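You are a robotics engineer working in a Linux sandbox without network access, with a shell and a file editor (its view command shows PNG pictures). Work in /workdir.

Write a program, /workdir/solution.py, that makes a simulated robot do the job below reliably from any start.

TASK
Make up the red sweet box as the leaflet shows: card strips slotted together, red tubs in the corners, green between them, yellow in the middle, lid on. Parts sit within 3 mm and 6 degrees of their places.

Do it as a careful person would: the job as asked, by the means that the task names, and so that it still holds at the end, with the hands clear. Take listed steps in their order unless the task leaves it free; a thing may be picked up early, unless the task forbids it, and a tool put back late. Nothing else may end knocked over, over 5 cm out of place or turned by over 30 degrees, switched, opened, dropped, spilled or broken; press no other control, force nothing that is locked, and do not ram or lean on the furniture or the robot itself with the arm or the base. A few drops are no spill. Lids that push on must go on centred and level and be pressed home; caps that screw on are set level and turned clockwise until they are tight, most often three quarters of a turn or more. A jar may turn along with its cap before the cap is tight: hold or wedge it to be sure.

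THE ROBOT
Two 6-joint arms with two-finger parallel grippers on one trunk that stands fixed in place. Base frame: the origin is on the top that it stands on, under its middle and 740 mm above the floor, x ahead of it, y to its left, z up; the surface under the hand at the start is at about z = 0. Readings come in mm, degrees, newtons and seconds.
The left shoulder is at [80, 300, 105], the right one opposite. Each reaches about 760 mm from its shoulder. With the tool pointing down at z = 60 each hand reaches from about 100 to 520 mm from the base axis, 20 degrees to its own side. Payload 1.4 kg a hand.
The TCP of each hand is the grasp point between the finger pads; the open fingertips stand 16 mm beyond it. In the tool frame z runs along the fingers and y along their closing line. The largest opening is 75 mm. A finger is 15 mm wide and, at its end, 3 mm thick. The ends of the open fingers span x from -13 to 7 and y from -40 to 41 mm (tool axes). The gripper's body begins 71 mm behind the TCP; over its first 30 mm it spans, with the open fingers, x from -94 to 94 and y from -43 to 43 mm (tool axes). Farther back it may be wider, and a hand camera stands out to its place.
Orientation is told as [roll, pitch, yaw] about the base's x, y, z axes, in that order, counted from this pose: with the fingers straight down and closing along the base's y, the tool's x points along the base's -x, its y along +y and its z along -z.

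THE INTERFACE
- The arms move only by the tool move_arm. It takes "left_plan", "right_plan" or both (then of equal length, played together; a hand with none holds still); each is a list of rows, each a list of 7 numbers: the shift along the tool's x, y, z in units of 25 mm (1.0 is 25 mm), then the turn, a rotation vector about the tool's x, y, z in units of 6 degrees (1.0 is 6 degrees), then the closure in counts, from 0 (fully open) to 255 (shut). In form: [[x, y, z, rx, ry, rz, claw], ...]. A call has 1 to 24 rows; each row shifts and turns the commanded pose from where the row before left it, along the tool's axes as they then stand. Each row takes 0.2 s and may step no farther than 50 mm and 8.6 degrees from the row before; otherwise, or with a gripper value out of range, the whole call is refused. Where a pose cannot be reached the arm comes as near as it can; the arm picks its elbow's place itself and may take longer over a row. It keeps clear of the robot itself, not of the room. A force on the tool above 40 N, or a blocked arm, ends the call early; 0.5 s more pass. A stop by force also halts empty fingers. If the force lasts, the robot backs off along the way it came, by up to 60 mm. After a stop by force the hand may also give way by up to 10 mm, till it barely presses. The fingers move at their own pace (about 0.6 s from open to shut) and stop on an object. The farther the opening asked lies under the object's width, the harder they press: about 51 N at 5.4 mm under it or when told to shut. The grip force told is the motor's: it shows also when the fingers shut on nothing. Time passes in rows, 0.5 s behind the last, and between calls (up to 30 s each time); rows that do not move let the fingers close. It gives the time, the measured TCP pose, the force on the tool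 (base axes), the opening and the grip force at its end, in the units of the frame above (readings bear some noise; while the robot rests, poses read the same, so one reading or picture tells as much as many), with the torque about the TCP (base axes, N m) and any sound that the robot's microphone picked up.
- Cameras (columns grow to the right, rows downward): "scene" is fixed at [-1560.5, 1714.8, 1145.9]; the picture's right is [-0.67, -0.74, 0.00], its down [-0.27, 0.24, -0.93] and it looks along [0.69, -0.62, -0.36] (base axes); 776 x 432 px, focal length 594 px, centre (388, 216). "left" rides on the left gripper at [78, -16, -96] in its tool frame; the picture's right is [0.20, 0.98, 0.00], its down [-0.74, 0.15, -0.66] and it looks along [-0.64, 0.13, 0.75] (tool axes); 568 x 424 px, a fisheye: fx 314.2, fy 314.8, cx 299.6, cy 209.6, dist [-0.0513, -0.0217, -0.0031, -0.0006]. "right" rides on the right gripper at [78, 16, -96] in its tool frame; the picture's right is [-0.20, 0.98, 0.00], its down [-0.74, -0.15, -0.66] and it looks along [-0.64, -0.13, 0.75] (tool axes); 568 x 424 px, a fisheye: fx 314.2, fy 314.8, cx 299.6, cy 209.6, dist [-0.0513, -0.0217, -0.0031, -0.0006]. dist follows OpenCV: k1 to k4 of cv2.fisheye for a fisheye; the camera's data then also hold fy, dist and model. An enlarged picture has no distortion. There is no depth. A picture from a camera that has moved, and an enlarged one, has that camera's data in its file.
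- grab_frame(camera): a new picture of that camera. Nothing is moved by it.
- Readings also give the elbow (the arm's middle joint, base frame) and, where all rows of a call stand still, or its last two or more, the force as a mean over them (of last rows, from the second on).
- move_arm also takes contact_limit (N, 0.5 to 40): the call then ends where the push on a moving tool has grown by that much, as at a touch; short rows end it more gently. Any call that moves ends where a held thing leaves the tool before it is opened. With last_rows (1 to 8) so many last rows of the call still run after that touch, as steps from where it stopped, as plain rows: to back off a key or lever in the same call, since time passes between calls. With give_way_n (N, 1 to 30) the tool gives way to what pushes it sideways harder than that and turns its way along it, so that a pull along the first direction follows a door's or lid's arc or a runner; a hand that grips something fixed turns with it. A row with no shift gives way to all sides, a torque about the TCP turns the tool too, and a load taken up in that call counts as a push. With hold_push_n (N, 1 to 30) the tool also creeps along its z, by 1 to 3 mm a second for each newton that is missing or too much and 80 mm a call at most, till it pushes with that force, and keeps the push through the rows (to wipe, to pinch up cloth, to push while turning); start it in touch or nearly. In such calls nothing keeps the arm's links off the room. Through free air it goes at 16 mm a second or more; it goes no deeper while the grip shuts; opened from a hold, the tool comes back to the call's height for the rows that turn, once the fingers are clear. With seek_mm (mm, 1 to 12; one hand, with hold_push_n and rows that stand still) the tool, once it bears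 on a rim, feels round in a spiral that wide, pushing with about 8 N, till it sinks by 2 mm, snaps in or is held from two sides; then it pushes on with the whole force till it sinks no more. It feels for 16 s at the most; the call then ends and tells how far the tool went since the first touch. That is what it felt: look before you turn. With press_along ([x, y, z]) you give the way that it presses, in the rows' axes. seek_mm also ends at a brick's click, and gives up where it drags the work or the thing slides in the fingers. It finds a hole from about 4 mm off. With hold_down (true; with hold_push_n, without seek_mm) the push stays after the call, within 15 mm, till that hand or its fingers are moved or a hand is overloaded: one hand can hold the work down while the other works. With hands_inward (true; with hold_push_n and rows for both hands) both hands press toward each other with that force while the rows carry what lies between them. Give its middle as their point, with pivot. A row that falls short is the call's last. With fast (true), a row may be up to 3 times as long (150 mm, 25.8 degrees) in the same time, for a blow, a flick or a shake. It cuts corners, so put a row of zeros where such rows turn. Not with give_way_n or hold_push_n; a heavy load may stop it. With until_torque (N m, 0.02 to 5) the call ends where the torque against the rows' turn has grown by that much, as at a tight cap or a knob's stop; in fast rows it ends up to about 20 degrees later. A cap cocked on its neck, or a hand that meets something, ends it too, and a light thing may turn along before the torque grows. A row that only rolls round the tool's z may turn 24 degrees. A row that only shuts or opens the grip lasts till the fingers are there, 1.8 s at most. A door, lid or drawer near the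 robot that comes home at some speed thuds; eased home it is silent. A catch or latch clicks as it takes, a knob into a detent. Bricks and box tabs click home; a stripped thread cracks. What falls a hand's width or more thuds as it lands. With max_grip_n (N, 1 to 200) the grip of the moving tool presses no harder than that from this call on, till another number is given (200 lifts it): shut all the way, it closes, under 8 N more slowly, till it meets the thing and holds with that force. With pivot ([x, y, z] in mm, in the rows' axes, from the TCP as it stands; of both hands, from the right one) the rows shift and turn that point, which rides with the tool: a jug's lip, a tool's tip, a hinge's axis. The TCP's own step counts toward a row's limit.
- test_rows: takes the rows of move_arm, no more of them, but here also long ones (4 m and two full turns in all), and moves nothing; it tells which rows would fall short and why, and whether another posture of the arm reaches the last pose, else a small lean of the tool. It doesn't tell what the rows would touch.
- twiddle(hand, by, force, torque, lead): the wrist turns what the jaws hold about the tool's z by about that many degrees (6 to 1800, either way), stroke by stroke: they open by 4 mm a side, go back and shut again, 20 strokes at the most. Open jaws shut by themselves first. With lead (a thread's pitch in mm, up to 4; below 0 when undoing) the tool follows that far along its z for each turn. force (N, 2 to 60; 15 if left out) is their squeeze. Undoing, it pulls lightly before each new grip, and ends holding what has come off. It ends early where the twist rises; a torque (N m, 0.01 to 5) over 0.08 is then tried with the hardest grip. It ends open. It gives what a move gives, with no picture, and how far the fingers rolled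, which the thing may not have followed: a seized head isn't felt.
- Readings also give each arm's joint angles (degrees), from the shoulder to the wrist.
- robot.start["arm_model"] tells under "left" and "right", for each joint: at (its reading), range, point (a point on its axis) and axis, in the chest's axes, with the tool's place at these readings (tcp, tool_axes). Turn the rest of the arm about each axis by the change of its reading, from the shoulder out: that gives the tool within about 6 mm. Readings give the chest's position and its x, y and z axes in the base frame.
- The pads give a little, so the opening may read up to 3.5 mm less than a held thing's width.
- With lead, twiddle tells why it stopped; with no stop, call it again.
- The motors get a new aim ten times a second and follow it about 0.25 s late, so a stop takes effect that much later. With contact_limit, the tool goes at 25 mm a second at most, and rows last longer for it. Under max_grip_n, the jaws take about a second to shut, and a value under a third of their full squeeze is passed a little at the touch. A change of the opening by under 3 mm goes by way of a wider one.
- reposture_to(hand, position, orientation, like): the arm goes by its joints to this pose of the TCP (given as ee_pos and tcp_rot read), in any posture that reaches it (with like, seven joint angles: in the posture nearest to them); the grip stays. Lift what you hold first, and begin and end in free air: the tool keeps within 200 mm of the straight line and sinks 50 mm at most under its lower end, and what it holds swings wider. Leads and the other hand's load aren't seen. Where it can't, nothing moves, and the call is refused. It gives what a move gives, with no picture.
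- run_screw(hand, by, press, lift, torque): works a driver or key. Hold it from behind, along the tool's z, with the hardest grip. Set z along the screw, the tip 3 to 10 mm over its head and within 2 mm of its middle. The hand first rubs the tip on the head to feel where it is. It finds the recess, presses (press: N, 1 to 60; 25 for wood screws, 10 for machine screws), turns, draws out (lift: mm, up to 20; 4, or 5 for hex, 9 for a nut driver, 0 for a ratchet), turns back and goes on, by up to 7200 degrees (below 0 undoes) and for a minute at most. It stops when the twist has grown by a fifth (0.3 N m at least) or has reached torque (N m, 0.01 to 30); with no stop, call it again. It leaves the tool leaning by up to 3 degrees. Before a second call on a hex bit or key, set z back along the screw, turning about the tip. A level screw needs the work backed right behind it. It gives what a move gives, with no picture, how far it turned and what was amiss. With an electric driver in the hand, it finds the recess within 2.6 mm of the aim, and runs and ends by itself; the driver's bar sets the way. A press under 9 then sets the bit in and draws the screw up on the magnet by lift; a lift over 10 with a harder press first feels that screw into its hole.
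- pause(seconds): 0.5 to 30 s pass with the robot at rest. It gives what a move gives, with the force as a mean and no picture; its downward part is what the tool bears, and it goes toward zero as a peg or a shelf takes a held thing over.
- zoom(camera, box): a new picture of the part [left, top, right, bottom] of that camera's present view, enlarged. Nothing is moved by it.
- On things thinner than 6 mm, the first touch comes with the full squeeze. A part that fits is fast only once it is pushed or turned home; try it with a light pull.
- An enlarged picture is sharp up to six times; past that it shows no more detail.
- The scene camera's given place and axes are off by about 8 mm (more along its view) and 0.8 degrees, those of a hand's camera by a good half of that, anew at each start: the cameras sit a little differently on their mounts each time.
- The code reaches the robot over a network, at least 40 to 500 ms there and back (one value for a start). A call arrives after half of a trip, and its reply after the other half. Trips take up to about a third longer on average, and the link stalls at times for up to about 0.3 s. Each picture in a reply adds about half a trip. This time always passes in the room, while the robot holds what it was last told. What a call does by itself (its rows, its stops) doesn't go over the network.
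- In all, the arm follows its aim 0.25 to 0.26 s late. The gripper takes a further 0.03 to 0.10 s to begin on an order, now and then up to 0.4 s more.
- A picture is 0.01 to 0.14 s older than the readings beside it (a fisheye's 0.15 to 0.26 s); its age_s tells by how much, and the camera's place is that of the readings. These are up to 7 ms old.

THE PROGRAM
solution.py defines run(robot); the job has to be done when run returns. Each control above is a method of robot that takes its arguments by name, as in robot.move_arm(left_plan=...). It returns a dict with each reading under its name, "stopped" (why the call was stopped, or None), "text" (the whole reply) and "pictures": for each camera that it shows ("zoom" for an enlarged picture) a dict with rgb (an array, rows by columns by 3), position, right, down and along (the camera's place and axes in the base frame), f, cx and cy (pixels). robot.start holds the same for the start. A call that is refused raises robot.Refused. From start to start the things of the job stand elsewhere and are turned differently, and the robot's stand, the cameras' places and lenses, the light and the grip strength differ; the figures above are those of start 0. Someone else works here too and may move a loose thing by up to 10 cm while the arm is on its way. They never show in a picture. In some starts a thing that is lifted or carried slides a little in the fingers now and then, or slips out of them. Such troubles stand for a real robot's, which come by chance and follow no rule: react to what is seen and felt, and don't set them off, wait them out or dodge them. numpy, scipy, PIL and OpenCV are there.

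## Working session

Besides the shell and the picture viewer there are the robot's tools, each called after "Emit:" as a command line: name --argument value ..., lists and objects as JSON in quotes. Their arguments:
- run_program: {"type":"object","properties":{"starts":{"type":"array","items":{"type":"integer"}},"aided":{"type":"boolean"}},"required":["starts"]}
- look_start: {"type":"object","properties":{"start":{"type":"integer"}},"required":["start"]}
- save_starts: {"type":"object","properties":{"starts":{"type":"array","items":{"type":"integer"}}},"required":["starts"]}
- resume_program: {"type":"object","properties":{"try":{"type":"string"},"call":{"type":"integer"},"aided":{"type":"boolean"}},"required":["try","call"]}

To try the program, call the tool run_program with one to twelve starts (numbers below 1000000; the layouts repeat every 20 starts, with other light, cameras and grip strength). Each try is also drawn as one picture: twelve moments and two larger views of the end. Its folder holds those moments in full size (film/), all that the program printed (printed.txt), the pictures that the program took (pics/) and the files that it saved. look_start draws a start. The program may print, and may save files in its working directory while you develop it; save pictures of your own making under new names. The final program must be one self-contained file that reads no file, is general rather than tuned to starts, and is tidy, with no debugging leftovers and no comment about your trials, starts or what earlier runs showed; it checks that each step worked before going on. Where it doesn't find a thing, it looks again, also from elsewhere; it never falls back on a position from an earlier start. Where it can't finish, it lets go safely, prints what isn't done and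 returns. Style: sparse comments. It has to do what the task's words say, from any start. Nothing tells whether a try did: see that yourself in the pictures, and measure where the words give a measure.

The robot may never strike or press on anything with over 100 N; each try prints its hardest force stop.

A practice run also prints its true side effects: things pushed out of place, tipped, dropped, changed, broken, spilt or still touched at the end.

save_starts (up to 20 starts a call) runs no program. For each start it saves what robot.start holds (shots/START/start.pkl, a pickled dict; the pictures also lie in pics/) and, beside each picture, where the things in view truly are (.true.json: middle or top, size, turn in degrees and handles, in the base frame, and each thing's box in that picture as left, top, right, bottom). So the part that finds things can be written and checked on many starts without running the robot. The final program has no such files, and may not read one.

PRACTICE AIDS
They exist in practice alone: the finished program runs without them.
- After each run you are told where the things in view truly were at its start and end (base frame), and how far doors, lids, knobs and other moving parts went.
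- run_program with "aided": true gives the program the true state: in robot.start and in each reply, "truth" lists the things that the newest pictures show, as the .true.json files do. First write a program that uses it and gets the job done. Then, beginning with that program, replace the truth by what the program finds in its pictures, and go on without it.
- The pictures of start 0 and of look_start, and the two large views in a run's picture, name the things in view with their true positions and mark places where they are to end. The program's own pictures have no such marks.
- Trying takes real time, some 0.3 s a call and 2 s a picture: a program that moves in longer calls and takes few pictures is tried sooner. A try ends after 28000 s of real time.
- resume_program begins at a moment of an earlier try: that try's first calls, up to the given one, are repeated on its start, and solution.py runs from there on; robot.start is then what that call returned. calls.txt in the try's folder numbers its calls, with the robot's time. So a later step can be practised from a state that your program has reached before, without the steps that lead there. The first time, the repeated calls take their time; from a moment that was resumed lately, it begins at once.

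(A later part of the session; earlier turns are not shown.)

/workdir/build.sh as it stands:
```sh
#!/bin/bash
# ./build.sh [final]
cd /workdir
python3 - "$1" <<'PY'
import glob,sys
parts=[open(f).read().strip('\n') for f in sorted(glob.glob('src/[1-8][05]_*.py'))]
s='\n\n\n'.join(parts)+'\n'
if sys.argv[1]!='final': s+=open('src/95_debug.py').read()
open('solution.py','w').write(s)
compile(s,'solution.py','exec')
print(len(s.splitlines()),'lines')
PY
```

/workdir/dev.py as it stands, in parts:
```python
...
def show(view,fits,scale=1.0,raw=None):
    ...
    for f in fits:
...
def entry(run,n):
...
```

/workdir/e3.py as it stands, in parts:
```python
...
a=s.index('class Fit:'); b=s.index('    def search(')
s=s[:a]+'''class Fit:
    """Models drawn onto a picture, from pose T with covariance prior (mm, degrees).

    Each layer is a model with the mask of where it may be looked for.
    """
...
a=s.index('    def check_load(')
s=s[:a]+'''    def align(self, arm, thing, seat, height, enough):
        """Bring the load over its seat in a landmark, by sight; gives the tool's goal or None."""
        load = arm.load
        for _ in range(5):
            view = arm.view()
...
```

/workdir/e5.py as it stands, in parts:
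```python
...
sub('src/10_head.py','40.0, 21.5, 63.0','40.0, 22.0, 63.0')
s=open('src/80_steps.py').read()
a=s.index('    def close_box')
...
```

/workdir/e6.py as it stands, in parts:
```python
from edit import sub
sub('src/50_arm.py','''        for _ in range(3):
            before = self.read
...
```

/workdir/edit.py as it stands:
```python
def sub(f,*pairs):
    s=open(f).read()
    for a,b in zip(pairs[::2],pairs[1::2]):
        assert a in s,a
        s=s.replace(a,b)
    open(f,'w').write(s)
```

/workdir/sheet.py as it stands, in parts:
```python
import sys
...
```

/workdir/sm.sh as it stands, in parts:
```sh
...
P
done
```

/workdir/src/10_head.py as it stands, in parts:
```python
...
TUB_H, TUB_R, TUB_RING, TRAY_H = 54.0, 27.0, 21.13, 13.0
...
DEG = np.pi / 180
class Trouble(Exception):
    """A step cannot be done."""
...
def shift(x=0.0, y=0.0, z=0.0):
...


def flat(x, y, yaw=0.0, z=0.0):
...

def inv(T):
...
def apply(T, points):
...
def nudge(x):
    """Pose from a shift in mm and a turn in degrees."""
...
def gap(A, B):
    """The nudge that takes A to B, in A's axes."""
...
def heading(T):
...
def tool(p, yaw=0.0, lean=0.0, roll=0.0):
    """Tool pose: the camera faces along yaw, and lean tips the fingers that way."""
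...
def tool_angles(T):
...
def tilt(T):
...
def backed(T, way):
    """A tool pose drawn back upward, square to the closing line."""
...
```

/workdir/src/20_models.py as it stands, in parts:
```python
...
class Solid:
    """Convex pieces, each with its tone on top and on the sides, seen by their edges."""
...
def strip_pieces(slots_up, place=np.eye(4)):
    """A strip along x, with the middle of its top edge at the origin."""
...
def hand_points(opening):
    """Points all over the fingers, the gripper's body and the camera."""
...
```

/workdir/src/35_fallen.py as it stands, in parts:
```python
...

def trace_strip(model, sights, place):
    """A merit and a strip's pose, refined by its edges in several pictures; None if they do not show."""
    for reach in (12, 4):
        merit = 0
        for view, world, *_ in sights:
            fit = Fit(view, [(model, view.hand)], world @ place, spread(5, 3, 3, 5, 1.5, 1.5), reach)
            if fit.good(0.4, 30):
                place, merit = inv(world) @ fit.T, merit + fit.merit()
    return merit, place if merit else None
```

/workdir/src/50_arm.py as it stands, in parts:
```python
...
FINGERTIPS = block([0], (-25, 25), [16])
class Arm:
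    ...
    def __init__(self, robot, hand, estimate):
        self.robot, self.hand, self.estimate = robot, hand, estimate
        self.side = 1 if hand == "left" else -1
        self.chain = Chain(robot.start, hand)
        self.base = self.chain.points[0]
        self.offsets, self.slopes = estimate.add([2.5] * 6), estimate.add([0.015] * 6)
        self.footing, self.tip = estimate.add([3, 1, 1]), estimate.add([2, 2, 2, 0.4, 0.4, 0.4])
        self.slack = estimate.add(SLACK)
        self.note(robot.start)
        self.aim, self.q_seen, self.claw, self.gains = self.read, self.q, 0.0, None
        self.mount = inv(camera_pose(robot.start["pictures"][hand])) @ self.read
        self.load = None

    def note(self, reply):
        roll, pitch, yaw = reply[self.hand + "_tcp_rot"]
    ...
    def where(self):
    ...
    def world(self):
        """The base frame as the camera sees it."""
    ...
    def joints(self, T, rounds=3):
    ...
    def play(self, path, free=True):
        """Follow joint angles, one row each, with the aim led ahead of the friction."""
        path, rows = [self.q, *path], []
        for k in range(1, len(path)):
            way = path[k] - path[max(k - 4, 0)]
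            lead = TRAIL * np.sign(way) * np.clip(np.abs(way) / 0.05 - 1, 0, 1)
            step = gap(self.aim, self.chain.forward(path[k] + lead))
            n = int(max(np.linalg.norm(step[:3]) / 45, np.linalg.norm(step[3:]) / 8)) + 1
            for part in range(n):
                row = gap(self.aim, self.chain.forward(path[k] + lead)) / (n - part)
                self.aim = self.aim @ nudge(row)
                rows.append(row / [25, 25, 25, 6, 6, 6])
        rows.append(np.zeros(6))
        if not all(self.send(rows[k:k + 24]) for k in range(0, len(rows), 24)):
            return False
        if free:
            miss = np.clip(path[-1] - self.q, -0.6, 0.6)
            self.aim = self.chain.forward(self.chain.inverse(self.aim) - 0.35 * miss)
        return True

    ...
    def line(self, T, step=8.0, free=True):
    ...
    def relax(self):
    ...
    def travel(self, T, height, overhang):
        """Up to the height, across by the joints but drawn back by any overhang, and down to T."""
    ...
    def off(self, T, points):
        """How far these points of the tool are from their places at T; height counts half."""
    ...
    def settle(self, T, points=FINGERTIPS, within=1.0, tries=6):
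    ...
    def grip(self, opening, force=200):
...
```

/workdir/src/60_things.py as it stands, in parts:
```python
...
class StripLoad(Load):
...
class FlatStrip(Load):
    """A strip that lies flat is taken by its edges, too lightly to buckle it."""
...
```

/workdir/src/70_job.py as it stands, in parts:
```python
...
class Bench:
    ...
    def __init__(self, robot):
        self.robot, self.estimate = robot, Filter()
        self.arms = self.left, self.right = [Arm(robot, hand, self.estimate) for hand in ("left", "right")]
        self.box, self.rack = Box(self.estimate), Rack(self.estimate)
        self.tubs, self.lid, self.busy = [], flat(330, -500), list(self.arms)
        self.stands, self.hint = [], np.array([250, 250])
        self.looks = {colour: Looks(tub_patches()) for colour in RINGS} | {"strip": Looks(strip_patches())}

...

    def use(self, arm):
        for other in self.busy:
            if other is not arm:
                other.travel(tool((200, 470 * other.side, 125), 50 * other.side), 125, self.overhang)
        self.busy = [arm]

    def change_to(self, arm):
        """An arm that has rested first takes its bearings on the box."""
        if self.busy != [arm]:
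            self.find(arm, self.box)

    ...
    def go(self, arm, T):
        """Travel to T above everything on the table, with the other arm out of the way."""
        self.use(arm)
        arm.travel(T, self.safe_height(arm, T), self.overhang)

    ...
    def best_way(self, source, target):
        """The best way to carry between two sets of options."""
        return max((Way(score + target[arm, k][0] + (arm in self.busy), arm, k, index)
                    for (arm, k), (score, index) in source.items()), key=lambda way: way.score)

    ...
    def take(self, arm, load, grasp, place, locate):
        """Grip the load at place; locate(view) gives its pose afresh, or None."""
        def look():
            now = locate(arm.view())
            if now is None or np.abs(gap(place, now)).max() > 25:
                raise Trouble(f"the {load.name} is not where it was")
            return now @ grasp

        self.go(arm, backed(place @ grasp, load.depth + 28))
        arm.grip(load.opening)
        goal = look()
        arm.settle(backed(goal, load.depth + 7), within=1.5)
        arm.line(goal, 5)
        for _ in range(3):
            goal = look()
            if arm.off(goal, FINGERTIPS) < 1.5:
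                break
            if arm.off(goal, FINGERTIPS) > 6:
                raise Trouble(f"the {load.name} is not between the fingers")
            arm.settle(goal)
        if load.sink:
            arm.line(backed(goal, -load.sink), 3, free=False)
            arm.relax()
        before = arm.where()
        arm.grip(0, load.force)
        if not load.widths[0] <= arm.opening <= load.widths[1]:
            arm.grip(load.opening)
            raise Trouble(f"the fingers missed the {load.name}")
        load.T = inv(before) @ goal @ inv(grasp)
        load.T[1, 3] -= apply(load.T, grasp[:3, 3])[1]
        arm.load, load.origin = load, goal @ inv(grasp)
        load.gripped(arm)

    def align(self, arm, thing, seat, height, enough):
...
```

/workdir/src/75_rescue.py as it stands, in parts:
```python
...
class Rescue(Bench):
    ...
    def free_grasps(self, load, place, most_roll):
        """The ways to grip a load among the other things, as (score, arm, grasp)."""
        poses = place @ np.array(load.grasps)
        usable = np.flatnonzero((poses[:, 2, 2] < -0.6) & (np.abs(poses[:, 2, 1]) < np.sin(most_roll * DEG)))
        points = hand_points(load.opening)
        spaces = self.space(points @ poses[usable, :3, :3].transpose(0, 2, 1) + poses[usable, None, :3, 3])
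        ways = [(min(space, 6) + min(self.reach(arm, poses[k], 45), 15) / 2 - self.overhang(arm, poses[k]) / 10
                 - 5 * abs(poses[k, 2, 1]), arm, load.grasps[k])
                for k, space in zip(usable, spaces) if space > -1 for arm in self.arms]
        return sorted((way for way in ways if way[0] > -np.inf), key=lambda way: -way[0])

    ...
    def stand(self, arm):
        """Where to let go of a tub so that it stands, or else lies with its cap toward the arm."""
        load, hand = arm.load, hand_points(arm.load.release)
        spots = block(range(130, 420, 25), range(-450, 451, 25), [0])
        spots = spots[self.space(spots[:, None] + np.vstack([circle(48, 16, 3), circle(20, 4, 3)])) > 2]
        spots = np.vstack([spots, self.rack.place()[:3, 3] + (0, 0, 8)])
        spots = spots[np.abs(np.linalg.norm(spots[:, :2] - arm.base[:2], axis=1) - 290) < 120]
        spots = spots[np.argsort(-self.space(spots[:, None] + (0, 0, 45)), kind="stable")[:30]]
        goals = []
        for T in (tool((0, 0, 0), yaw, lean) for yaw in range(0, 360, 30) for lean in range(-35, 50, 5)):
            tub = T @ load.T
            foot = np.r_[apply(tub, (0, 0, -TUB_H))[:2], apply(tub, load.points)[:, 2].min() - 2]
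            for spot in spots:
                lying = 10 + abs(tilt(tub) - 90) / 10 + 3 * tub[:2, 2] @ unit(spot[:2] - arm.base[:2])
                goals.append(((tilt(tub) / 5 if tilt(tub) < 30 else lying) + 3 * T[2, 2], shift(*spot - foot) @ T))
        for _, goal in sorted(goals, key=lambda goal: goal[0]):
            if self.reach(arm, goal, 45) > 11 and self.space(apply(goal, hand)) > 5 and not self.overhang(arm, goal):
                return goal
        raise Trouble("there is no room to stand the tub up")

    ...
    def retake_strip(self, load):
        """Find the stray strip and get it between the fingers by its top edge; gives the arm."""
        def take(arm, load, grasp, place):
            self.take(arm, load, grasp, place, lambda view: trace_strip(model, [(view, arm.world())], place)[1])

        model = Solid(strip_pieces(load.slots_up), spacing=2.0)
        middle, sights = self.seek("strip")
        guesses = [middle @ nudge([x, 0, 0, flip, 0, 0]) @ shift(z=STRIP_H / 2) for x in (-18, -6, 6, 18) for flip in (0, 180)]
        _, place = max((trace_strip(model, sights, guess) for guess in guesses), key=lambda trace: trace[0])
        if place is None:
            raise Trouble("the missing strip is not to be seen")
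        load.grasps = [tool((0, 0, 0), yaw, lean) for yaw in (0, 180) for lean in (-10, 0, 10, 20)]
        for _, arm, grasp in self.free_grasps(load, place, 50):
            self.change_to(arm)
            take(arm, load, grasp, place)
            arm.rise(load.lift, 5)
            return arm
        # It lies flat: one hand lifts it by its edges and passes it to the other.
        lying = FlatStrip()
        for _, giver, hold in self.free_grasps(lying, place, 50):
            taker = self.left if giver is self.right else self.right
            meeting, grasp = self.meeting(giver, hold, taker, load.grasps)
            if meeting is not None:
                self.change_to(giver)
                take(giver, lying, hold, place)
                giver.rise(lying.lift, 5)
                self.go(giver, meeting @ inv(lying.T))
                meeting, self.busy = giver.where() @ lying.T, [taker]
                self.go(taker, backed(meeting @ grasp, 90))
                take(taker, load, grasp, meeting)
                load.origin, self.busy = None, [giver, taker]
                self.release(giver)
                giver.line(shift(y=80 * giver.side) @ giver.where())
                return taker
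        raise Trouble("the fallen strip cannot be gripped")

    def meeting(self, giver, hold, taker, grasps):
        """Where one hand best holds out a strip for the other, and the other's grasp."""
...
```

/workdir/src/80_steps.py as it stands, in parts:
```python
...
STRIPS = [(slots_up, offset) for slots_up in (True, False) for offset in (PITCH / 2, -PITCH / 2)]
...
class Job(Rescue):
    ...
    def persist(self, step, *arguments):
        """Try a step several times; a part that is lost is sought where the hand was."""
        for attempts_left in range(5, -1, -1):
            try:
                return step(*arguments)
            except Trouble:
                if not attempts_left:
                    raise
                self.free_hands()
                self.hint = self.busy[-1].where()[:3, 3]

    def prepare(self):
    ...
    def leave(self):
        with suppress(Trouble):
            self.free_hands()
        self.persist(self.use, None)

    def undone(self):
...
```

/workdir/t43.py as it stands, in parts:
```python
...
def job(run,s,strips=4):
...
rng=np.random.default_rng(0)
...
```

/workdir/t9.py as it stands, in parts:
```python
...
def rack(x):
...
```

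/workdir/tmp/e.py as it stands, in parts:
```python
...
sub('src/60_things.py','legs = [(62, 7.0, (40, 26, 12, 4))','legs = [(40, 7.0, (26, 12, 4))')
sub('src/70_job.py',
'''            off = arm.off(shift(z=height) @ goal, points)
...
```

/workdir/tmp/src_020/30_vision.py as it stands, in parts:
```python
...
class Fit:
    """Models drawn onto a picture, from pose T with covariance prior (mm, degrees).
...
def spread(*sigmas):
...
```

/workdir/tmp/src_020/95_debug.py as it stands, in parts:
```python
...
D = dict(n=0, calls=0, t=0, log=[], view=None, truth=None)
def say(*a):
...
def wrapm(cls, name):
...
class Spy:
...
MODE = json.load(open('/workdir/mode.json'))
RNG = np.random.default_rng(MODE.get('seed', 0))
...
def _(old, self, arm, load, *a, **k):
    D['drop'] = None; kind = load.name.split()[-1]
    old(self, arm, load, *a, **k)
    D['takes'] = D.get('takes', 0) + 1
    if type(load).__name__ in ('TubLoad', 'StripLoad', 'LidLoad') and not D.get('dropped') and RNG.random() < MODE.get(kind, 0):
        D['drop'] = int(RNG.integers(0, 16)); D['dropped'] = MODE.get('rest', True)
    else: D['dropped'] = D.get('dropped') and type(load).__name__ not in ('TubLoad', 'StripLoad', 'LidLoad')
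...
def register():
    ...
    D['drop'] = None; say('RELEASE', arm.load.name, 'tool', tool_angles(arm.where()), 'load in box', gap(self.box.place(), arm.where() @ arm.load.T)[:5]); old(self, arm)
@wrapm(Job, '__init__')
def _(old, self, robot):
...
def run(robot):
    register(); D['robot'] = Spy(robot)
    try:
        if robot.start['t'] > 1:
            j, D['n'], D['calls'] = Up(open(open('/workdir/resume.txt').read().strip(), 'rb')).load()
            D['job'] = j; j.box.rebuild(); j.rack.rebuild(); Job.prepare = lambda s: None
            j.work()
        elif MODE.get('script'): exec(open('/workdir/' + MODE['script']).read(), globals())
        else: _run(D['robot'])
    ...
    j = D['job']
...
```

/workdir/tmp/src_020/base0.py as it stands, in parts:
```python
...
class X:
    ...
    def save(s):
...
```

```bash
cd /workdir && python3 - <<'P'
from edit import sub
sub('src/75_rescue.py','range(130, 420, 25), range(-450, 451, 25)','range(130, 420, 20), range(-440, 441, 20)',
'axis=1) - 290) < 120]','axis=1) - 300) < 110]',
'np.r_[apply(tub, (0, 0, -TUB_H))[:2]','np.r_[apply(tub, (0, 0, -TUB_H / 2))[:2]',
'[(min(space, 6) + min(self.reach','[(min(2 * space, space + 3, 9) + min(self.reach')
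P
cat > t44.py <<'P'
from t43 import *
for run,s in (('018_start13',13),('018_start8',8),('018_start11',11)):
    j=job(run,s,1); print(run)
    for k in range(8):
        yaw=rng.uniform(-90,90); B,R_=j.box.place(),j.rack.place(); roll=rng.choice([-90,90])
        what=['floor','rim','rack','stand'][k%4]
        if what=='floor': p=apply(B,[0,-40,7.5]); yaw=heading(B)+rng.uniform(-8,8)
        if what=='rim': p=apply(B,[0,-60,41.5])
        if what=='rack': p=(B[:3,3]+R_[:3,3])/2+[0,-25,45]
        if what=='stand': p=apply(R_,[0,45,37]); roll=rng.uniform(-35,35); yaw=heading(R_)+8
        place=flat(*p[:2],yaw,p[2])@nudge([0,0,0,roll,0,0])@shift(z=17); load=StripLoad(True); t0=time.time()
        load.grasps = [tool((0, 0, 0), yaw, lean) for yaw in (0, 180) for lean in (-10, 0, 10, 20)]
        ways=j.free_grasps(load,place,50)
        if ways: print(what,roll,'pinch',ways[0][1].hand,round(ways[0][0]),tool_angles(place@ways[0][2]).round()); continue
        ways=j.free_grasps(FlatStrip(),place,50); r='none'
        for n,(sc,giver,hold) in enumerate(ways):
            taker=j.left if giver is j.right else j.right
            m,g=j.meeting(giver,hold,taker,load.grasps)
            if m is not None:
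                r=f"#{n} {giver.hand} {sc:.0f} x{hold[0,3]:.0f} {tool_angles(place@hold).round()} meet {m[:3,3]} q {giver.joints(m@hold).round()} {taker.joints(m@g).round()} apart {distance.cdist(apply(hold,hand_points(56)),apply(g,hand_points(24))).min():.0f}"; break
        print(what,len(ways),r,'%.1fs'%(time.time()-t0))
print(j.left.chain.range)
P
python3 t44.py
```

```text
018_start13
floor 8 #2 right 14 x48 [-4. -0.  0.] meet [220.   0. 135.] q [  67.  -35.  142.   31.   74. -107.] [ 39.   1. 116.  40.  49.  44.] apart 21 0.2s
rim 15 #1 right 16 x-62 [93. -0.  0.] meet [220.   0. 135.] q [  71.  -36.  142.   31.   77. -104.] [ 39.   1. 116.  40.  49.  44.] apart 35 0.5s
rack 10 #2 right 16 x-62 [-124.   -0.    0.] meet [220.   0. 135.] q [35. 27. 80. 68. 45.  8.] [ 80. -15. 132.  22. 114. -75.] apart 35 0.5s
stand 16.06475926887989 pinch right 15 [  9. -10.  16.]
floor 8 #2 right 14 x48 [ 8. -0.  0.] meet [220.   0. 135.] q [  67.  -35.  142.   31.   74. -107.] [ 39.   1. 116.  40.  49.  44.] apart 21 0.3s
rim 14 #1 right 16 x-62 [90. -0.  0.] meet [220.   0. 135.] q [35. 27. 80. 68. 45.  8.] [ 80. -15. 132.  22. 114. -75.] apart 35 0.6s
rack 12 #2 right 16 x-62 [-116.   -0.    0.] meet [220.   0. 135.] q [35. 27. 80. 68. 45.  8.] [ 80. -15. 132.  22. 114. -75.] apart 35 0.5s
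stand -22.704106557820868 pinch right 15 [ 15.  18. -24.]
018_start8
floor 10 #2 right 14 x48 [-1. -0.  0.] meet [220.   0. 135.] q [36. 23. 85. 66. 45.  8.] [ 80. -15. 132.  22. 114. -75.] apart 21 0.3s
rim 7 #4 right 14 x48 [-14.  -0.   0.] meet [220.   0. 135.] q [  67.  -35.  142.   31.   74. -107.] [ 39.   1. 116.  40.  50.  44.] apart 21 0.3s
rack 16 #2 right 16 x-62 [95. -0.  0.] meet [220.   0. 135.] q [  71.  -36.  142.   30.   77. -104.] [ 39.   1. 116.  40.  50.  44.] apart 35 0.6s
stand 10.303265810197509 pinch right 16 [ 22. -10.  10.]
floor 8 #2 right 14 x48 [10. -0.  0.] meet [220.   0. 135.] q [  67.  -35.  142.   31.   74. -107.] [ 39.   1. 116.  40.  50.  44.] apart 21 0.2s
rim 12 #2 right 16 x-62 [-93.  -0.   0.] meet [220.   0. 135.] q [  71.  -36.  142.   30.   77. -104.] [ 39.   1. 116.  40.  50.  44.] apart 35 0.6s
rack 8 #4 right 16 x48 [33. -0.  0.] meet [220.   0. 135.] q [  67.  -35.  142.   31.   74. -107.] [ 39.   1. 116.  40.  50.  44.] apart 21 0.3s
stand -7.7755003214627365 pinch right 16 [ 18. -10.  -8.]
018_start11
floor 16 #4 left 14 x-48 [-179.   -0.    0.] meet [220.   0. 135.] q [  67.  -35.  142.   31.   74. -107.] [ 39.   1. 116.  40.  50.  44.] apart 21 0.2s
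rim 16 #3 right 16 x-62 [146.  -0.   0.] meet [220.   0. 135.] q [35. 26. 80. 68. 45.  8.] [ 80. -15. 132.  22. 114. -75.] apart 35 0.6s
rack 8 #2 right 16 x48 [-3. -0.  0.] meet [220.   0. 135.] q [  67.  -35.  142.   31.   74. -107.] [ 39.   1. 116.  40.  50.  44.] apart 21 0.4s
stand -9.954336230365083 pinch right 16 [  8. -10. -10.]
floor 17 #4 left 14 x-48 [-178.   -0.    0.] meet [220.   0. 135.] q [36. 23. 85. 66. 45.  8.] [ 80. -15. 132.  22. 114. -75.] apart 21 0.3s
rim 15 #3 right 16 x-62 [151.  -0.   0.] meet [220.   0. 135.] q [  71.  -36.  142.   31.   77. -104.] [ 39.   1. 116.  40.  50.  44.] apart 35 0.5s
rack 8 #4 right 16 x48 [-20.  -0.   0.] meet [220.   0. 135.] q [36. 23. 85. 66. 45.  8.] [ 80. -15. 132.  22. 114. -75.] apart 21 0.2s
stand 8.623100128022969 pinch right 16 [ 11. -10.   9.]
[[-148.  173.]
 [ -88.  118.]
 [   2.  175.]
 [ -88.   88.]
 [   2.  178.]
 [-118.  118.]]
```

```bash
cd /workdir && python3 - <<'P'
from edit import sub
sub('src/95_debug.py',"int(RNG.integers(0, 16))","int(RNG.integers(*MODE.get('rows', (0, 28))))",
"@wrapm(Job, '__init__')",'''@wrapm(Looks, 'locate')
def _(old, self, sights, *a):
    T, s = old(self, sights, *a); say('LOCATE', len(sights), T[:3, 3], 'tilt %.0f cap %.0f' % (tilt(T), np.arctan2(T[1, 2], T[0, 2]) / DEG), 'score %.2f' % s); return T, s
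@wrapm(Job, 'seek')
def _(old, self, kind):
    r = old(self, kind)
    say('FOUND', kind, r[0][:3, 3], 'tilt %.0f' % tilt(r[0]), 'truth', [(x['centre'], x['yaw'], x['tilt']) for x in D['truth'] or [] if ('card' if kind == 'strip' else ' tub') in x['name'] and 'tray' not in x['name'] and np.linalg.norm(np.array(x['centre']) - r[0][:3, 3]) < 28]); return r
@wrapm(Job, 'free_grasps')
def _(old, self, load, place, *a):
    r = old(self, load, place, *a); say('GRASPS', type(load).__name__, len(r), r and round(r[0][0], 1)); return r
@wrapm(Job, 'stand')
def _(old, self, arm):
    G = old(self, arm); say('STAND', G[:3, 3], tool_angles(G), 'tilt %.0f' % tilt(G @ arm.load.T)); return G
@wrapm(Job, '__init__')''',
"register(); D['robot'] = Spy(robot)","register(); D['robot'] = Spy(robot)\n    global RNG; RNG = np.random.default_rng([MODE.get('seed', 0), int(robot.start['pictures']['scene']['rgb'].sum()) % 1000])")
sub('sm.sh','\\|SOUND\\|END"','\\|SOUND\\|END\\|FOUND\\|STAND\\|GRASPS"')
P
cat > x_strips.py <<'P'
j = Job(D['robot']); j.prepare()
for s in STRIPS: j.persist(j.insert_strip, *s)
j.leave()
P
echo '{"strip":1,"rest":true,"script":"x_strips.py","seed":1,"rows":[12,24]}' > mode.json; ./build.sh
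```

```text
2117 lines
```

Emit:
run_program --starts '[5,6]' --aided true

```text
start 5: the program ran to its end; ended at 471 s after 258 calls; force stops 0; side effects: none; picture: runs/021_start5/film.png
truly, at the start (base frame, mm): red sweet box middle [262.0, -104.0, 20.0], turned -90.0 degrees; slotted card strip middle [255.0, -265.0, 25.0], turned -9.0 degrees; slotted card strip middle [250.0, -295.0, 25.0], turned -9.0 degrees; slotted card strip middle [246.0, -324.0, 25.0], turned -9.0 degrees; slotted card strip middle [241.0, -354.0, 25.0], turned -9.0 degrees; pistachio tub middle [178.0, 253.0, 35.0], turned -110.0 degrees; red date tub middle [192.0, 85.0, 35.0], turned -66.0 degrees; kumquat tub middle [261.0, 260.0, 35.0], turned -69.0 degrees; pistachio tub middle [269.0, 176.0, 35.0], turned -72.0 degrees; red date tub middle [276.0, 93.0, 35.0], turned -75.0 degrees; pistachio tub middle [345.0, 267.0, 35.0], turned -78.0 degrees; pistachio tub middle [352.0, 184.0, 35.0], turned -81.0 degrees; red date tub middle [359.0, 100.0, 35.0], turned -84.0 degrees; sweet box lid middle [280.0, -510.0, 36.0], turned -90.0 degrees; strip rack middle [248.0, -309.0, 10.0], turned -99.0 degrees; white tub tray middle [269.0, 176.0, 7.0], turned -85.0 degrees
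truly, at the end (base frame, mm): red sweet box middle [262.0, -104.0, 20.0], turned -90.0 degrees; slotted card strip middle [318.0, -80.0, 31.0], turned 153.0 degrees; slotted card strip middle [250.0, -294.0, 25.0], turned -9.0 degrees; slotted card strip middle [246.0, -324.0, 25.0], turned -9.0 degrees; slotted card strip middle [241.0, -354.0, 25.0], turned -9.0 degrees; pistachio tub middle [178.0, 253.0, 35.0], turned -110.0 degrees; red date tub middle [185.0, 169.0, 35.0], turned -63.0 degrees; red date tub middle [192.0, 85.0, 35.0], turned -66.0 degrees; kumquat tub middle [261.0, 260.0, 35.0], turned -69.0 degrees; pistachio tub middle [269.0, 176.0, 35.0], turned -72.0 degrees; red date tub middle [276.0, 93.0, 35.0], turned -75.0 degrees; pistachio tub middle [345.0, 267.0, 35.0], turned -78.0 degrees; pistachio tub middle [352.0, 184.0, 35.0], turned -81.0 degrees; red date tub middle [359.0, 100.0, 35.0], turned -84.0 degrees; sweet box lid middle [280.0, -510.0, 36.0], turned -90.0 degrees; sweet set leaflet middle [523.0, -112.0, 133.0], turned -91.0 degrees
[ 58 p18 ] STOP EMULATED: the held thing left the tool []
[ 58 p18 ] TROUBLE the strip has slipped from the fingers
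[ 95 p26 ] TROUBLE the strip is not between the fingers
[157 p35 ] TROUBLE the strip is not between the fingers
[158 p35 ] STOP stopped in row 16 (left hand): the held thing left the tool; the commanded pose is now the measured one []
[187 p41 ] STOP None [('right hand out of reach, approached as far as the arm can', 'row 18 (row 18: the arm would meet the other arm; short by 2.0 mm and 3.0 degrees)')]
[187 p41 ] TROUBLE the right arm was stopped on its way
[234 p47 ] STOP None [('right hand out of reach, approached as far as the arm can', 'row 19 (row 19: the arm would meet the other arm; short by 3.0 mm and 5.0 degrees)')]
[234 p47 ] TROUBLE the right arm was stopped on its way
[258 p49 ] STOP None [('right hand out of reach, approached as far as the arm can', 'row 2 (row 2: the arm would meet the other arm; short by 22.0 mm and 7.0 degrees)')]
[258 p49 ] TROUBLE the right arm was stopped on its way
[258 p49 ] END <run_path>.Trouble: the right arm was stopped on its way

start 6: the program ran to its end; ended at 244 s after 122 calls; force stops 0; side effects: none; picture: runs/021_start6/film.png
truly, at the start (base frame, mm): red sweet box middle [297.0, -51.0, 20.0], turned -87.0 degrees; slotted card strip middle [282.0, -216.0, 25.0], turned 5.0 degrees; slotted card strip middle [285.0, -246.0, 25.0], turned 5.0 degrees; slotted card strip middle [287.0, -276.0, 25.0], turned 5.0 degrees; slotted card strip middle [290.0, -306.0, 25.0], turned 5.0 degrees; pistachio tub middle [230.0, 318.0, 35.0], turned -117.0 degrees; red date tub middle [227.0, 234.0, 35.0], turned -70.0 degrees; red date tub middle [224.0, 150.0, 35.0], turned -73.0 degrees; kumquat tub middle [314.0, 315.0, 35.0], turned -76.0 degrees; pistachio tub middle [311.0, 231.0, 35.0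], turned -79.0 degrees; red date tub middle [308.0, 147.0, 35.0], turned -82.0 degrees; pistachio tub middle [398.0, 312.0, 35.0], turned -85.0 degrees; pistachio tub middle [395.0, 228.0, 35.0], turned -88.0 degrees; red date tub middle [384.0, 156.0, 35.0], turned -7.0 degrees; sweet box lid middle [425.0, -523.0, 36.0], turned -96.0 degrees; white tub tray middle [311.0, 231.0, 7.0], turned -92.0 degrees
truly, at the end (base frame, mm): red sweet box middle [297.0, -51.0, 20.0], turned -87.0 degrees; slotted card strip middle [312.0, -61.0, 8.0], turned 137.0 degrees; slotted card strip middle [285.0, -246.0, 25.0], turned 5.0 degrees; slotted card strip middle [287.0, -276.0, 25.0], turned 5.0 degrees; slotted card strip middle [290.0, -306.0, 25.0], turned 5.0 degrees; pistachio tub middle [230.0, 318.0, 35.0], turned -117.0 degrees; red date tub middle [227.0, 234.0, 35.0], turned -70.0 degrees; red date tub middle [224.0, 150.0, 35.0], turned -73.0 degrees; kumquat tub middle [314.0, 315.0, 35.0], turned -76.0 degrees; pistachio tub middle [311.0, 231.0, 35.0], turned -79.0 degrees; red date tub middle [308.0, 147.0, 35.0], turned -82.0 degrees; pistachio tub middle [398.0, 312.0, 35.0], turned -85.0 degrees; pistachio tub middle [395.0, 228.0, 35.0], turned -88.0 degrees; red date tub middle [384.0, 156.0, 35.0], turned -7.0 degrees; sweet box lid middle [425.0, -523.0, 36.0], turned -96.0 degrees; strip rack middle [286.0, -261.0, 10.0], turned -85.0 degrees
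[ 60 p19 ] STOP EMULATED: the held thing left the tool []
[ 60 p19 ] TROUBLE the strip has slipped from the fingers
[103 p28 ] TROUBLE the strip is not between the fingers
[104 p28 ] STOP stopped in row 17 (left hand): the held thing left the tool; the commanded pose is now the measured one []
[110 p29 ] STOP None [('right hand out of reach, approached as far as the arm can', 'row 5 (row 5: the arm would meet the other arm; short by 3.0 mm and 1.0 degrees)')]
[110 p29 ] TROUBLE the right arm was stopped on its way
[114 p30 ] STOP None [('right hand out of reach, approached as far as the arm can', 'row 3 (row 3: the arm would meet the other arm; short by 8.0 mm and 1.0 degrees)')]
[114 p30 ] TROUBLE the right arm was stopped on its way
[118 p31 ] STOP None [('right hand out of reach, approached as far as the arm can', 'row 3 (row 3: the arm would meet the other arm; short by 6.0 mm and 1.0 degrees)')]
[118 p31 ] TROUBLE the right arm was stopped on its way
[122 p32 ] STOP None [('right hand out of reach, approached as far as the arm can', 'row 3 (row 3: the arm would meet the other arm; short by 8.0 mm and 1.0 degrees)')]
[122 p32 ] TROUBLE the right arm was stopped on its way
[122 p32 ] END <run_path>.Trouble: the right arm was stopped on its way
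```

```bash
cd /workdir && awk '/slipped/{f=1} f' runs/021_start5/trace.txt | cut -c1-190 | head -52; echo; awk '/slipped/{f=1} f' runs/021_start6/trace.txt | cut -c1-190 | head -34
```

```text
[ 58 p18 ] TROUBLE the strip has slipped from the fingers
[ 61 p19 ] LOCATE 1 [ 276.9 -108.5   37.9] tilt 69 cap 93 score 4.04
[ 71 p22 ] LOCATE 3 [ 277.5 -106.2   27.7] tilt 96 cap -91 score 4.99
[ 71 p22 ] FOUND strip [ 277.5 -106.2   27.7] tilt 96 truth [([275.0, -111.0, 26.0], -3.0, 89)]
[ 71 p22 ] GRASPS StripLoad 0 []
[ 71 p22 ] GRASPS FlatStrip 20 16.3
[ 71 p22 ] TAKE strip right at [278.2 -88.8  25.9] tool [-2.3 10.9 -2.4]
[ 74 p22 ] grip 50 -> 50.0 0.0 moved [ 0.4 -0.   2.7  0.3  0.4 -0. ]
[ 77 p23 ] settle 12.7 -> 1.5 in 2
[ 80 p24 ] push z 47.4 miss [-0.5 -1.  -0.3] [ 0.1  0.  -0.2] F [2.1 2.6 1. ] lag [-0.2 -0.1  0.3 -0.5 -0.6 -0.1]
[ 82 p24 ] grip 0 -> 33.7 6.4 moved [0. 0. 0. 0. 0. 0.]
[ 88 p24 ] TAKE strip left at [219.8   0.  136.5] tool [-143.1   -7.6   45.6]
[ 91 p24 ] grip 24 -> 23.7 0.0 moved [-0.1 -0.2  0.3  0.   0.   0. ]
[ 93 p25 ] settle 10.4 -> 1.1 in 1
[ 95 p26 ] TROUBLE the strip is not between the fingers
[105 p26 ] settle 22.3 -> 0.5 in 5
[106 p26 ] push z 59.2 miss [1.5 0.9 1.4] [-0.2 -0.   0.1] F [0.5 0.2 1.4] lag [ 0.1  0.5  0.8 -0.6 -0.2  0. ]
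[107 p26 ] push z 55.2 miss [0.7 0.3 1.9] [-0.  -0.1 -0.1] F [2.6 1.1 1.6] lag [ 0.3  0.   0.7 -0.6  0.5  0.1]
[108 p26 ] push z 51.2 miss [0.6 0.5 1.8] [-0.1 -0.2 -0. ] F [-2.1 -2.1  0.9] lag [-0.   0.8  0.7 -0.6 -0.   0.4]
[109 p26 ] push z 47.2 miss [0.4 0.5 1.5] [-0.1 -0.2 -0. ] F [ 0.8 -0.5  1.8] lag [-0.   0.8  0.6 -0.5 -0.  -0. ]
[110 p26 ] push z 43.2 miss [ 0.3 -0.   3.8] [-0.1 -0.2 -0. ] F [2.2 0.6 4.9] lag [ 0.   1.   0.8 -1.  -0.   0. ]
[111 p26 ] RELEASE strip tool [-2.  10.9  0. ] load in box [ 13.4   9.7  26.8  -8.  120. ]
[112 p26 ] grip 56 -> 55.7 0.0 moved [-0.2 -0.5  0.1 -0.  -0.  -0. ]
[116 p27 ] LOCATE 1 [ 201.9 -128.4   80. ] tilt 65 cap -57 score 5.32
[126 p30 ] LOCATE 3 [ 256.2 -106.8   25.5] tilt 89 cap 86 score 3.04
[126 p30 ] FOUND strip [ 256.2 -106.8   25.5] tilt 89 truth [([276.0, -111.0, 26.0], -4.0, 89)]
[126 p30 ] GRASPS StripLoad 0 []
[126 p30 ] GRASPS FlatStrip 20 16.5
[132 p31 ] sight l box 0.78/365  [265.3 -98.9   1.1] change [-0.6  0.5  0.1  0.1  0.  -0. ]
[132 p31 ] TAKE strip left at [278.8 -89.6  26.9] tool [177.2 -10.    0.1]
[136 p31 ] grip 50 -> 49.6 0.1 moved [-0.  -0.   0.1  0.  -0.   0. ]
[138 p32 ] settle 10.9 -> 0.7 in 1
[141 p33 ] push z 24.5 miss [ 0.  -0.2  3. ] [-0.3  0.  -0.1] F [0.4 1.6 2.7] lag [ 0.2  1.1  0.4 -0.5  0.1  0.3]
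[143 p33 ] grip 0 -> 33.7 7.3 moved [-0.1  0.  -0.  -0.   0.   0. ]
[150 p33 ] TAKE strip right at [221.    0.1 133.4] tool [143.   -7.  -45.9]
[153 p33 ] grip 24 -> 23.7 0.0 moved [-0.4 -0.3  0.5  0.  -0.3  0.1]
[155 p34 ] settle 14.0 -> 0.7 in 1
[157 p35 ] TROUBLE the strip is not between the fingers
[158 p35 ] STOP stopped in row 16 (left hand): the held thing left the tool; the commanded pose is now the measured one []
[160 p35 ] grip 75 -> 75.0 0.0 moved [-1.3  0.7  0.2  0.1 -0.3  0.1]
[163 p36 ] LOCATE 1 [321.5 -95.2  55.1] tilt 88 cap -108 score 2.71
[173 p39 ] LOCATE 3 [314.3 -70.9  34. ] tilt 105 cap -111 score 3.88
[173 p39 ] FOUND strip [314.3 -70.9  34. ] tilt 105 truth [([314.0, -78.0, 30.0], 154.0, 96)]
[173 p39 ] GRASPS StripLoad 0 []
[173 p39 ] GRASPS FlatStrip 20 15.9
[173 p39 ] TAKE strip right at [309.1 -87.9  29.9] tool [154.4 -12.8  -6.7]
[177 p39 ] grip 50 -> 49.7 0.1 moved [ 0.2  0.1  0.2 -0.1 -0.  -0.1]
[180 p40 ] settle 11.5 -> 0.7 in 2
[183 p41 ] push z 28.5 miss [ 0.4  0.2 -0.2] [ 0.1 -0.  -0.2] F [-1.5 -0.6  1.4] lag [-0.2  0.6  0.3 -0.2 -0.5  0.3]
[185 p41 ] grip 0 -> 34.2 1.9 moved [ 0.4 -0.6 -0.   0.1 -0.  -0.3]
[187 p41 ] STOP None [('right hand out of reach, approached as far as the arm can', 'row 18 (row 18: the arm would meet the other arm; short by 2.0 mm and 3.0 degrees)')]
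[187 p41 ] TROUBLE the right arm was stopped on its way

[ 60 p19 ] TROUBLE the strip has slipped from the fingers
[ 63 p20 ] LOCATE 1 [308.5 -57.4  26.2] tilt 72 cap 96 score 3.45
[ 73 p23 ] LOCATE 3 [308.4 -58.5  27.5] tilt 86 cap 94 score 4.01
[ 73 p23 ] FOUND strip [308.4 -58.5  27.5] tilt 86 truth [([306.0, -59.0, 25.0], 3.0, 90)]
[ 73 p23 ] GRASPS StripLoad 0 []
[ 73 p23 ] GRASPS FlatStrip 20 16.5
[ 78 p24 ] sight l box 0.84/442  [299.6 -49.7   3.1] change [-0.2 -0.3  0.3  0.  -0.  -0.2]
[ 78 p24 ] TAKE strip left at [307.2 -40.4  26. ] tool [-177.7  -10.5    0.3]
[ 82 p24 ] grip 50 -> 49.9 0.1 moved [-0.1 -0.1  0.1 -0.   0.  -0. ]
[ 84 p25 ] settle 11.4 -> 1.5 in 1
[ 87 p26 ] push z 26.2 miss [ 1.1 -1.   0.2] [-0.1  0.2  0.1] F [-0.8 -0.7  2.3] lag [-0.2  0.5  0.6 -0.3 -0.7 -0.1]
[ 89 p26 ] grip 0 -> 33.8 6.1 moved [-0.4  0.2 -0.1 -0.  -0.   0.1]
[ 96 p26 ] TAKE strip right at [221.4   0.1 132.1] tool [142.8  -7.1 -45.4]
[ 99 p26 ] grip 24 -> 23.9 0.1 moved [-1.2  1.1  1.6 -0.3 -0.1 -0.2]
[101 p27 ] settle 16.1 -> 1.2 in 1
[103 p28 ] TROUBLE the strip is not between the fingers
[104 p28 ] STOP stopped in row 17 (left hand): the held thing left the tool; the commanded pose is now the measured one []
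[106 p28 ] grip 75 -> 75.0 0.0 moved [ 0.6  2.   2.3 -0.1  0.1  0. ]
[109 p29 ] LOCATE 1 [311.3 -65.9  17.2] tilt 92 cap -135 score 2.61
[110 p29 ] STOP None [('right hand out of reach, approached as far as the arm can', 'row 5 (row 5: the arm would meet the other arm; short by 3.0 mm and 1.0 degrees)')]
[110 p29 ] TROUBLE the right arm was stopped on its way
[113 p30 ] LOCATE 1 [307.6 -64.8  17.8] tilt 88 cap -135 score 2.18
[114 p30 ] STOP None [('right hand out of reach, approached as far as the arm can', 'row 3 (row 3: the arm would meet the other arm; short by 8.0 mm and 1.0 degrees)')]
[114 p30 ] TROUBLE the right arm was stopped on its way
[117 p31 ] LOCATE 1 [303.9 -69.9  24.9] tilt 86 cap -135 score 2.03
[118 p31 ] STOP None [('right hand out of reach, approached as far as the arm can', 'row 3 (row 3: the arm would meet the other arm; short by 6.0 mm and 1.0 degrees)')]
[118 p31 ] TROUBLE the right arm was stopped on its way
[121 p32 ] LOCATE 1 [309.3 -58.9  14. ] tilt 93 cap -130 score 1.92
[122 p32 ] STOP None [('right hand out of reach, approached as far as the arm can', 'row 3 (row 3: the arm would meet the other arm; short by 8.0 mm and 1.0 degrees)')]
[122 p32 ] TROUBLE the right arm was stopped on its way
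[122 p32 ] Traceback (most recent call last):
  File "solution.py", line 2112, in run
    elif MODE.get('script'): exec(open('/workdir/' + MODE['script']).read(), globals())
                             ~~~~^^^^^^^^^^^^^^^^^^^^^^^^^^^^^^^^^^^^^^^^^^^^^^^^^^^^^^
```

```bash
cd /workdir && cat > t45.py <<'P'
from dev import *
tiles=[]
M=Solid(strip_pieces(True),spacing=2.0)
for run,ns,P,ang in (('021_start5',(25,26),(219.8,0,136.5),(-143.1,-7.6,45.6)),('021_start5',(34,35),(221,.1,133.4),(143,-7,-45.9)),('021_start6',(27,28),(221.4,.1,132.1),(142.8,-7.1,-45.4))):
    for n in ns:
        e,v,w=entry(run,n); G=tool(P,*ang)
        best=None
        for yaw in (0,180):
            for lean in (-10,0,10,20):
                T=G@inv(tool((0,0,0),yaw,lean))
                if abs(T[2,0])<0.06 and yaw==0: best=T
        m,T=trace_strip(M,[(v,w)],best); f=Fit(v,[(M,v.hand)],w@T,spread(*[.01]*6),2)
        print(n,round(m),gap(best,T),'tool off',gap(G,e['where']),[x for x in e['truth'] if 'card' in x['name']][0]['centre'],apply(T,[0,0,-17]))
        tiles.append(np.array(show(v,[f]))[:300,70:500])
Image.fromarray(np.vstack([np.hstack(tiles[i::2]) for i in (0,1)])).save('tmp/a.jpg',quality=90)
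P
python3 t45.py
```

```text
25 111 [ 4.85 -2.32  8.57  1.49  1.67  0.33] tool off [  9.31  -1.03 -41.33   0.18   0.29   0.2 ] [226.0, -15.0, 123.0] [218.38  -6.15 129.18]
26 109 [-5.9  -2.55  1.18  0.31  1.81  0.36] tool off [-2.33 -2.8  -9.21 -1.07  1.8  -0.25] [225.0, -15.0, 123.0] [230.19  -4.95 123.66]
34 197 [-8.8  -2.05  7.96 -4.09 -0.04 -1.77] tool off [  7.73  -0.05 -42.89   0.15   0.    -0.12] [228.0, 8.0, 123.0] [232.97   3.27 129.42]
35 184 [-3.05 -2.72 -0.48  0.57  0.69 -1.8 ] tool off [10.43 -1.33 -5.33  3.53  0.06  2.31] [228.0, 8.0, 123.0] [230.91  10.84 122.96]
27 169 [ 0.09 -1.85  5.05 -7.84 -1.23 -0.8 ] tool off [  7.01   1.53 -42.18  -0.36   0.01  -0.27] [225.0, 12.0, 121.0] [226.68  10.07 126.7 ]
28 134 [-2.77 -3.2  -3.94  0.23 -1.31 -0.53] tool off [ 0.79 -1.51 -3.38  7.36 -0.98  1.83] [225.0, 12.0, 121.0] [232.    13.62 119.5 ]
```

View /workdir/tmp/a.jpg

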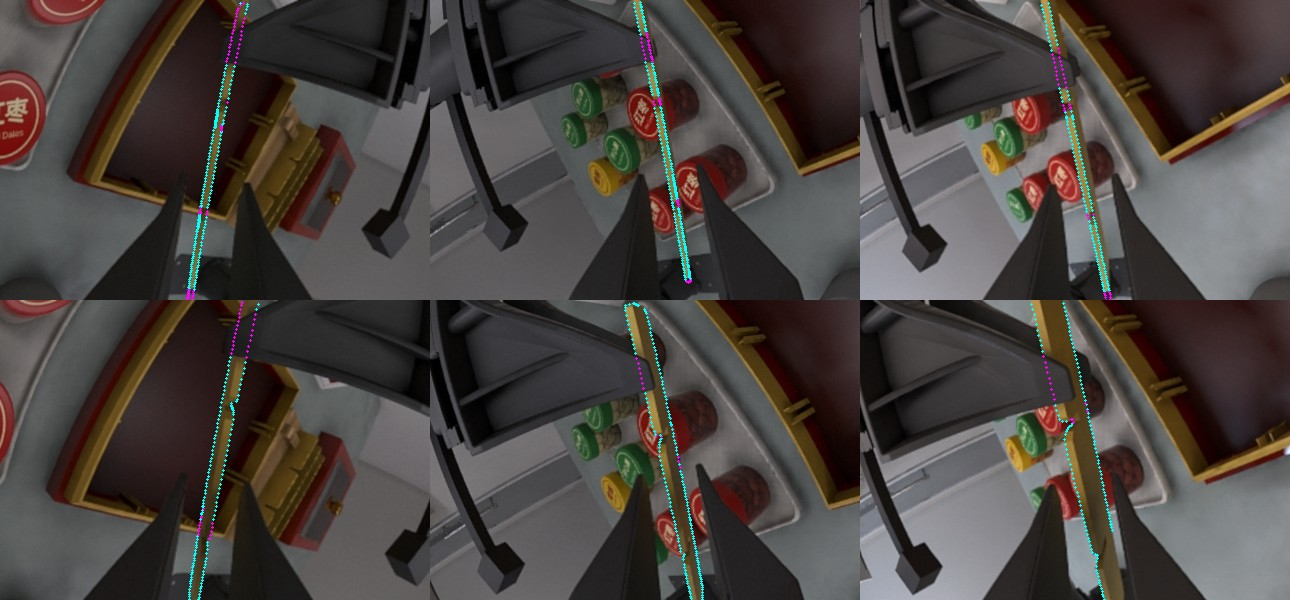

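```bash
cd /workdir && grep -n "busy" src/*.py x_*.py | cut -c1-170; python3 - <<'P'
from edit import sub
sub('src/35_fallen.py','def trace_strip(model, sights, place):','def trace_strip(model, sights, place, prior=spread(5, 3, 3, 5, 1.5, 1.5)):',
'world @ place, spread(5, 3, 3, 5, 1.5, 1.5), reach)','world @ place, prior, reach)')
sub('src/50_arm.py','        self.load = None\n\n    def note','        self.load, self.parked = None, False\n\n    def note',
'        path, rows = [self.q, *path], []\n','        path, rows, self.parked = [self.q, *path], [], False\n')
sub('src/70_job.py','self.tubs, self.lid, self.busy = [], flat(330, -500), list(self.arms)','self.tubs, self.lid, self.active = [], flat(330, -500), self.left',
'''    def use(self, arm):
        for other in self.busy:
            if other is not arm:
                other.travel(tool((200, 470 * other.side, 125), 50 * other.side), 125, self.overhang)
        self.busy = [arm]
''','''    def other(self, arm):
        return self.left if arm is self.right else self.right

    def park(self, arm):
        if not (arm.parked or arm.load):
            arm.travel(tool((200, 470 * arm.side, 125), 50 * arm.side), 125, self.overhang)
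            arm.parked = True
''',
'if self.busy != [arm]:','if arm.parked:',
'        self.use(arm)\n','        self.park(self.other(arm))\n        self.active = arm\n',
'+ (arm in self.busy), arm','- arm.parked, arm',
'''        goal = look()
        arm.settle(backed(goal, load.depth + 7), within=1.5)
        arm.line(goal, 5)
        for _ in range(3):
            goal = look()
            if arm.off(goal, FINGERTIPS) < 1.5:
                break
            if arm.off(goal, FINGERTIPS) > 6:
                raise Trouble(f"the {load.name} is not between the fingers")
            arm.settle(goal)
        if load.sink:
            arm.line(backed(goal, -load.sink), 3, free=False)
            arm.relax()
        before = arm.where()
        arm.grip(0, load.force)
        if not load.widths[0] <= arm.opening <= load.widths[1]:
            arm.grip(load.opening)
            raise Trouble(f"the fingers missed the {load.name}")
''','''        goal = look()
        arm.settle(backed(goal, load.depth + 7), within=1.5)
        try:
            arm.line(goal, 5)
            for _ in range(3):
                goal = look()
                if arm.off(goal, FINGERTIPS) < 1.5:
                    break
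                if arm.off(goal, FINGERTIPS) > 6:
                    raise Trouble(f"the {load.name} is not between the fingers")
                arm.settle(goal)
            if load.sink:
                arm.line(backed(goal, -load.sink), 3, free=False)
                arm.relax()
            before = arm.where()
            arm.grip(0, load.force)
            if not load.widths[0] <= arm.opening <= load.widths[1]:
                arm.grip(load.opening)
                raise Trouble(f"the fingers missed the {load.name}")
        except Trouble:
            arm.line(backed(arm.where(), load.depth + 28))
            raise
''')
sub('src/75_rescue.py','''            self.take(arm, load, grasp, place, lambda view: trace_strip(model, [(view, arm.world())], place)[1])
''','''            # A hand that pinches it sees it edge-on, which tells only its sideways place.
            prior = spread(3, 1, 3, 2, 1.5, 1) if isinstance(load, FlatStrip) else spread(0.2, 4, 0.2, 0.3, 0.2, 2)
            self.take(arm, load, grasp, place, lambda view: trace_strip(model, [(view, arm.world())], place, prior)[1])
''',
'taker = self.left if giver is self.right else self.right\n            meeting','taker = self.other(giver)\n            meeting',
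'meeting, self.busy = giver.where() @ lying.T, [taker]','meeting = giver.where() @ lying.T',
'load.origin, self.busy = None, [giver, taker]','load.origin = None')
sub('src/35_fallen.py','def trace_strip(model, sights, place, prior=spread(5, 3, 3, 5, 1.5, 1.5)):','def trace_strip(model, sights, place, prior):')
sub('src/75_rescue.py','''        _, place = max((trace_strip(model, sights, guess) for guess in guesses), key=lambda trace: trace[0])
''','''        traces = [trace_strip(model, sights, guess, spread(5, 3, 3, 5, 1.5, 1.5)) for guess in guesses]
        _, place = max(traces, key=lambda trace: trace[0])
''')
sub('src/80_steps.py','self.busy[-1].where()','self.active.where()',
'        self.persist(self.use, None)\n','        for arm in (self.active, self.other(self.active)):\n            self.persist(self.park, arm)\n')
P
./build.sh
```

```text
src/70_job.py:18:        self.tubs, self.lid, self.busy = [], flat(330, -500), list(self.arms)
src/70_job.py:25:        for other in self.busy:
src/70_job.py:28:        self.busy = [arm]
src/70_job.py:32:        if self.busy != [arm]:
src/70_job.py:213:        return max((Way(score + target[arm, k][0] + (arm in self.busy), arm, k, index)
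src/75_rescue.py:149:                meeting, self.busy = giver.where() @ lying.T, [taker]
src/75_rescue.py:152:                load.origin, self.busy = None, [giver, taker]
src/80_steps.py:259:                self.hint = self.busy[-1].where()[:3, 3]
x_drop.py:10:        say('TROUBLE', t); arm = j.busy[0]; spot = arm.where()[:2, 3]
x_dropstrip.py:7:        say('TROUBLE', t); arm = j.busy[0]; spot = arm.where()[:2, 3]
2128 lines
```

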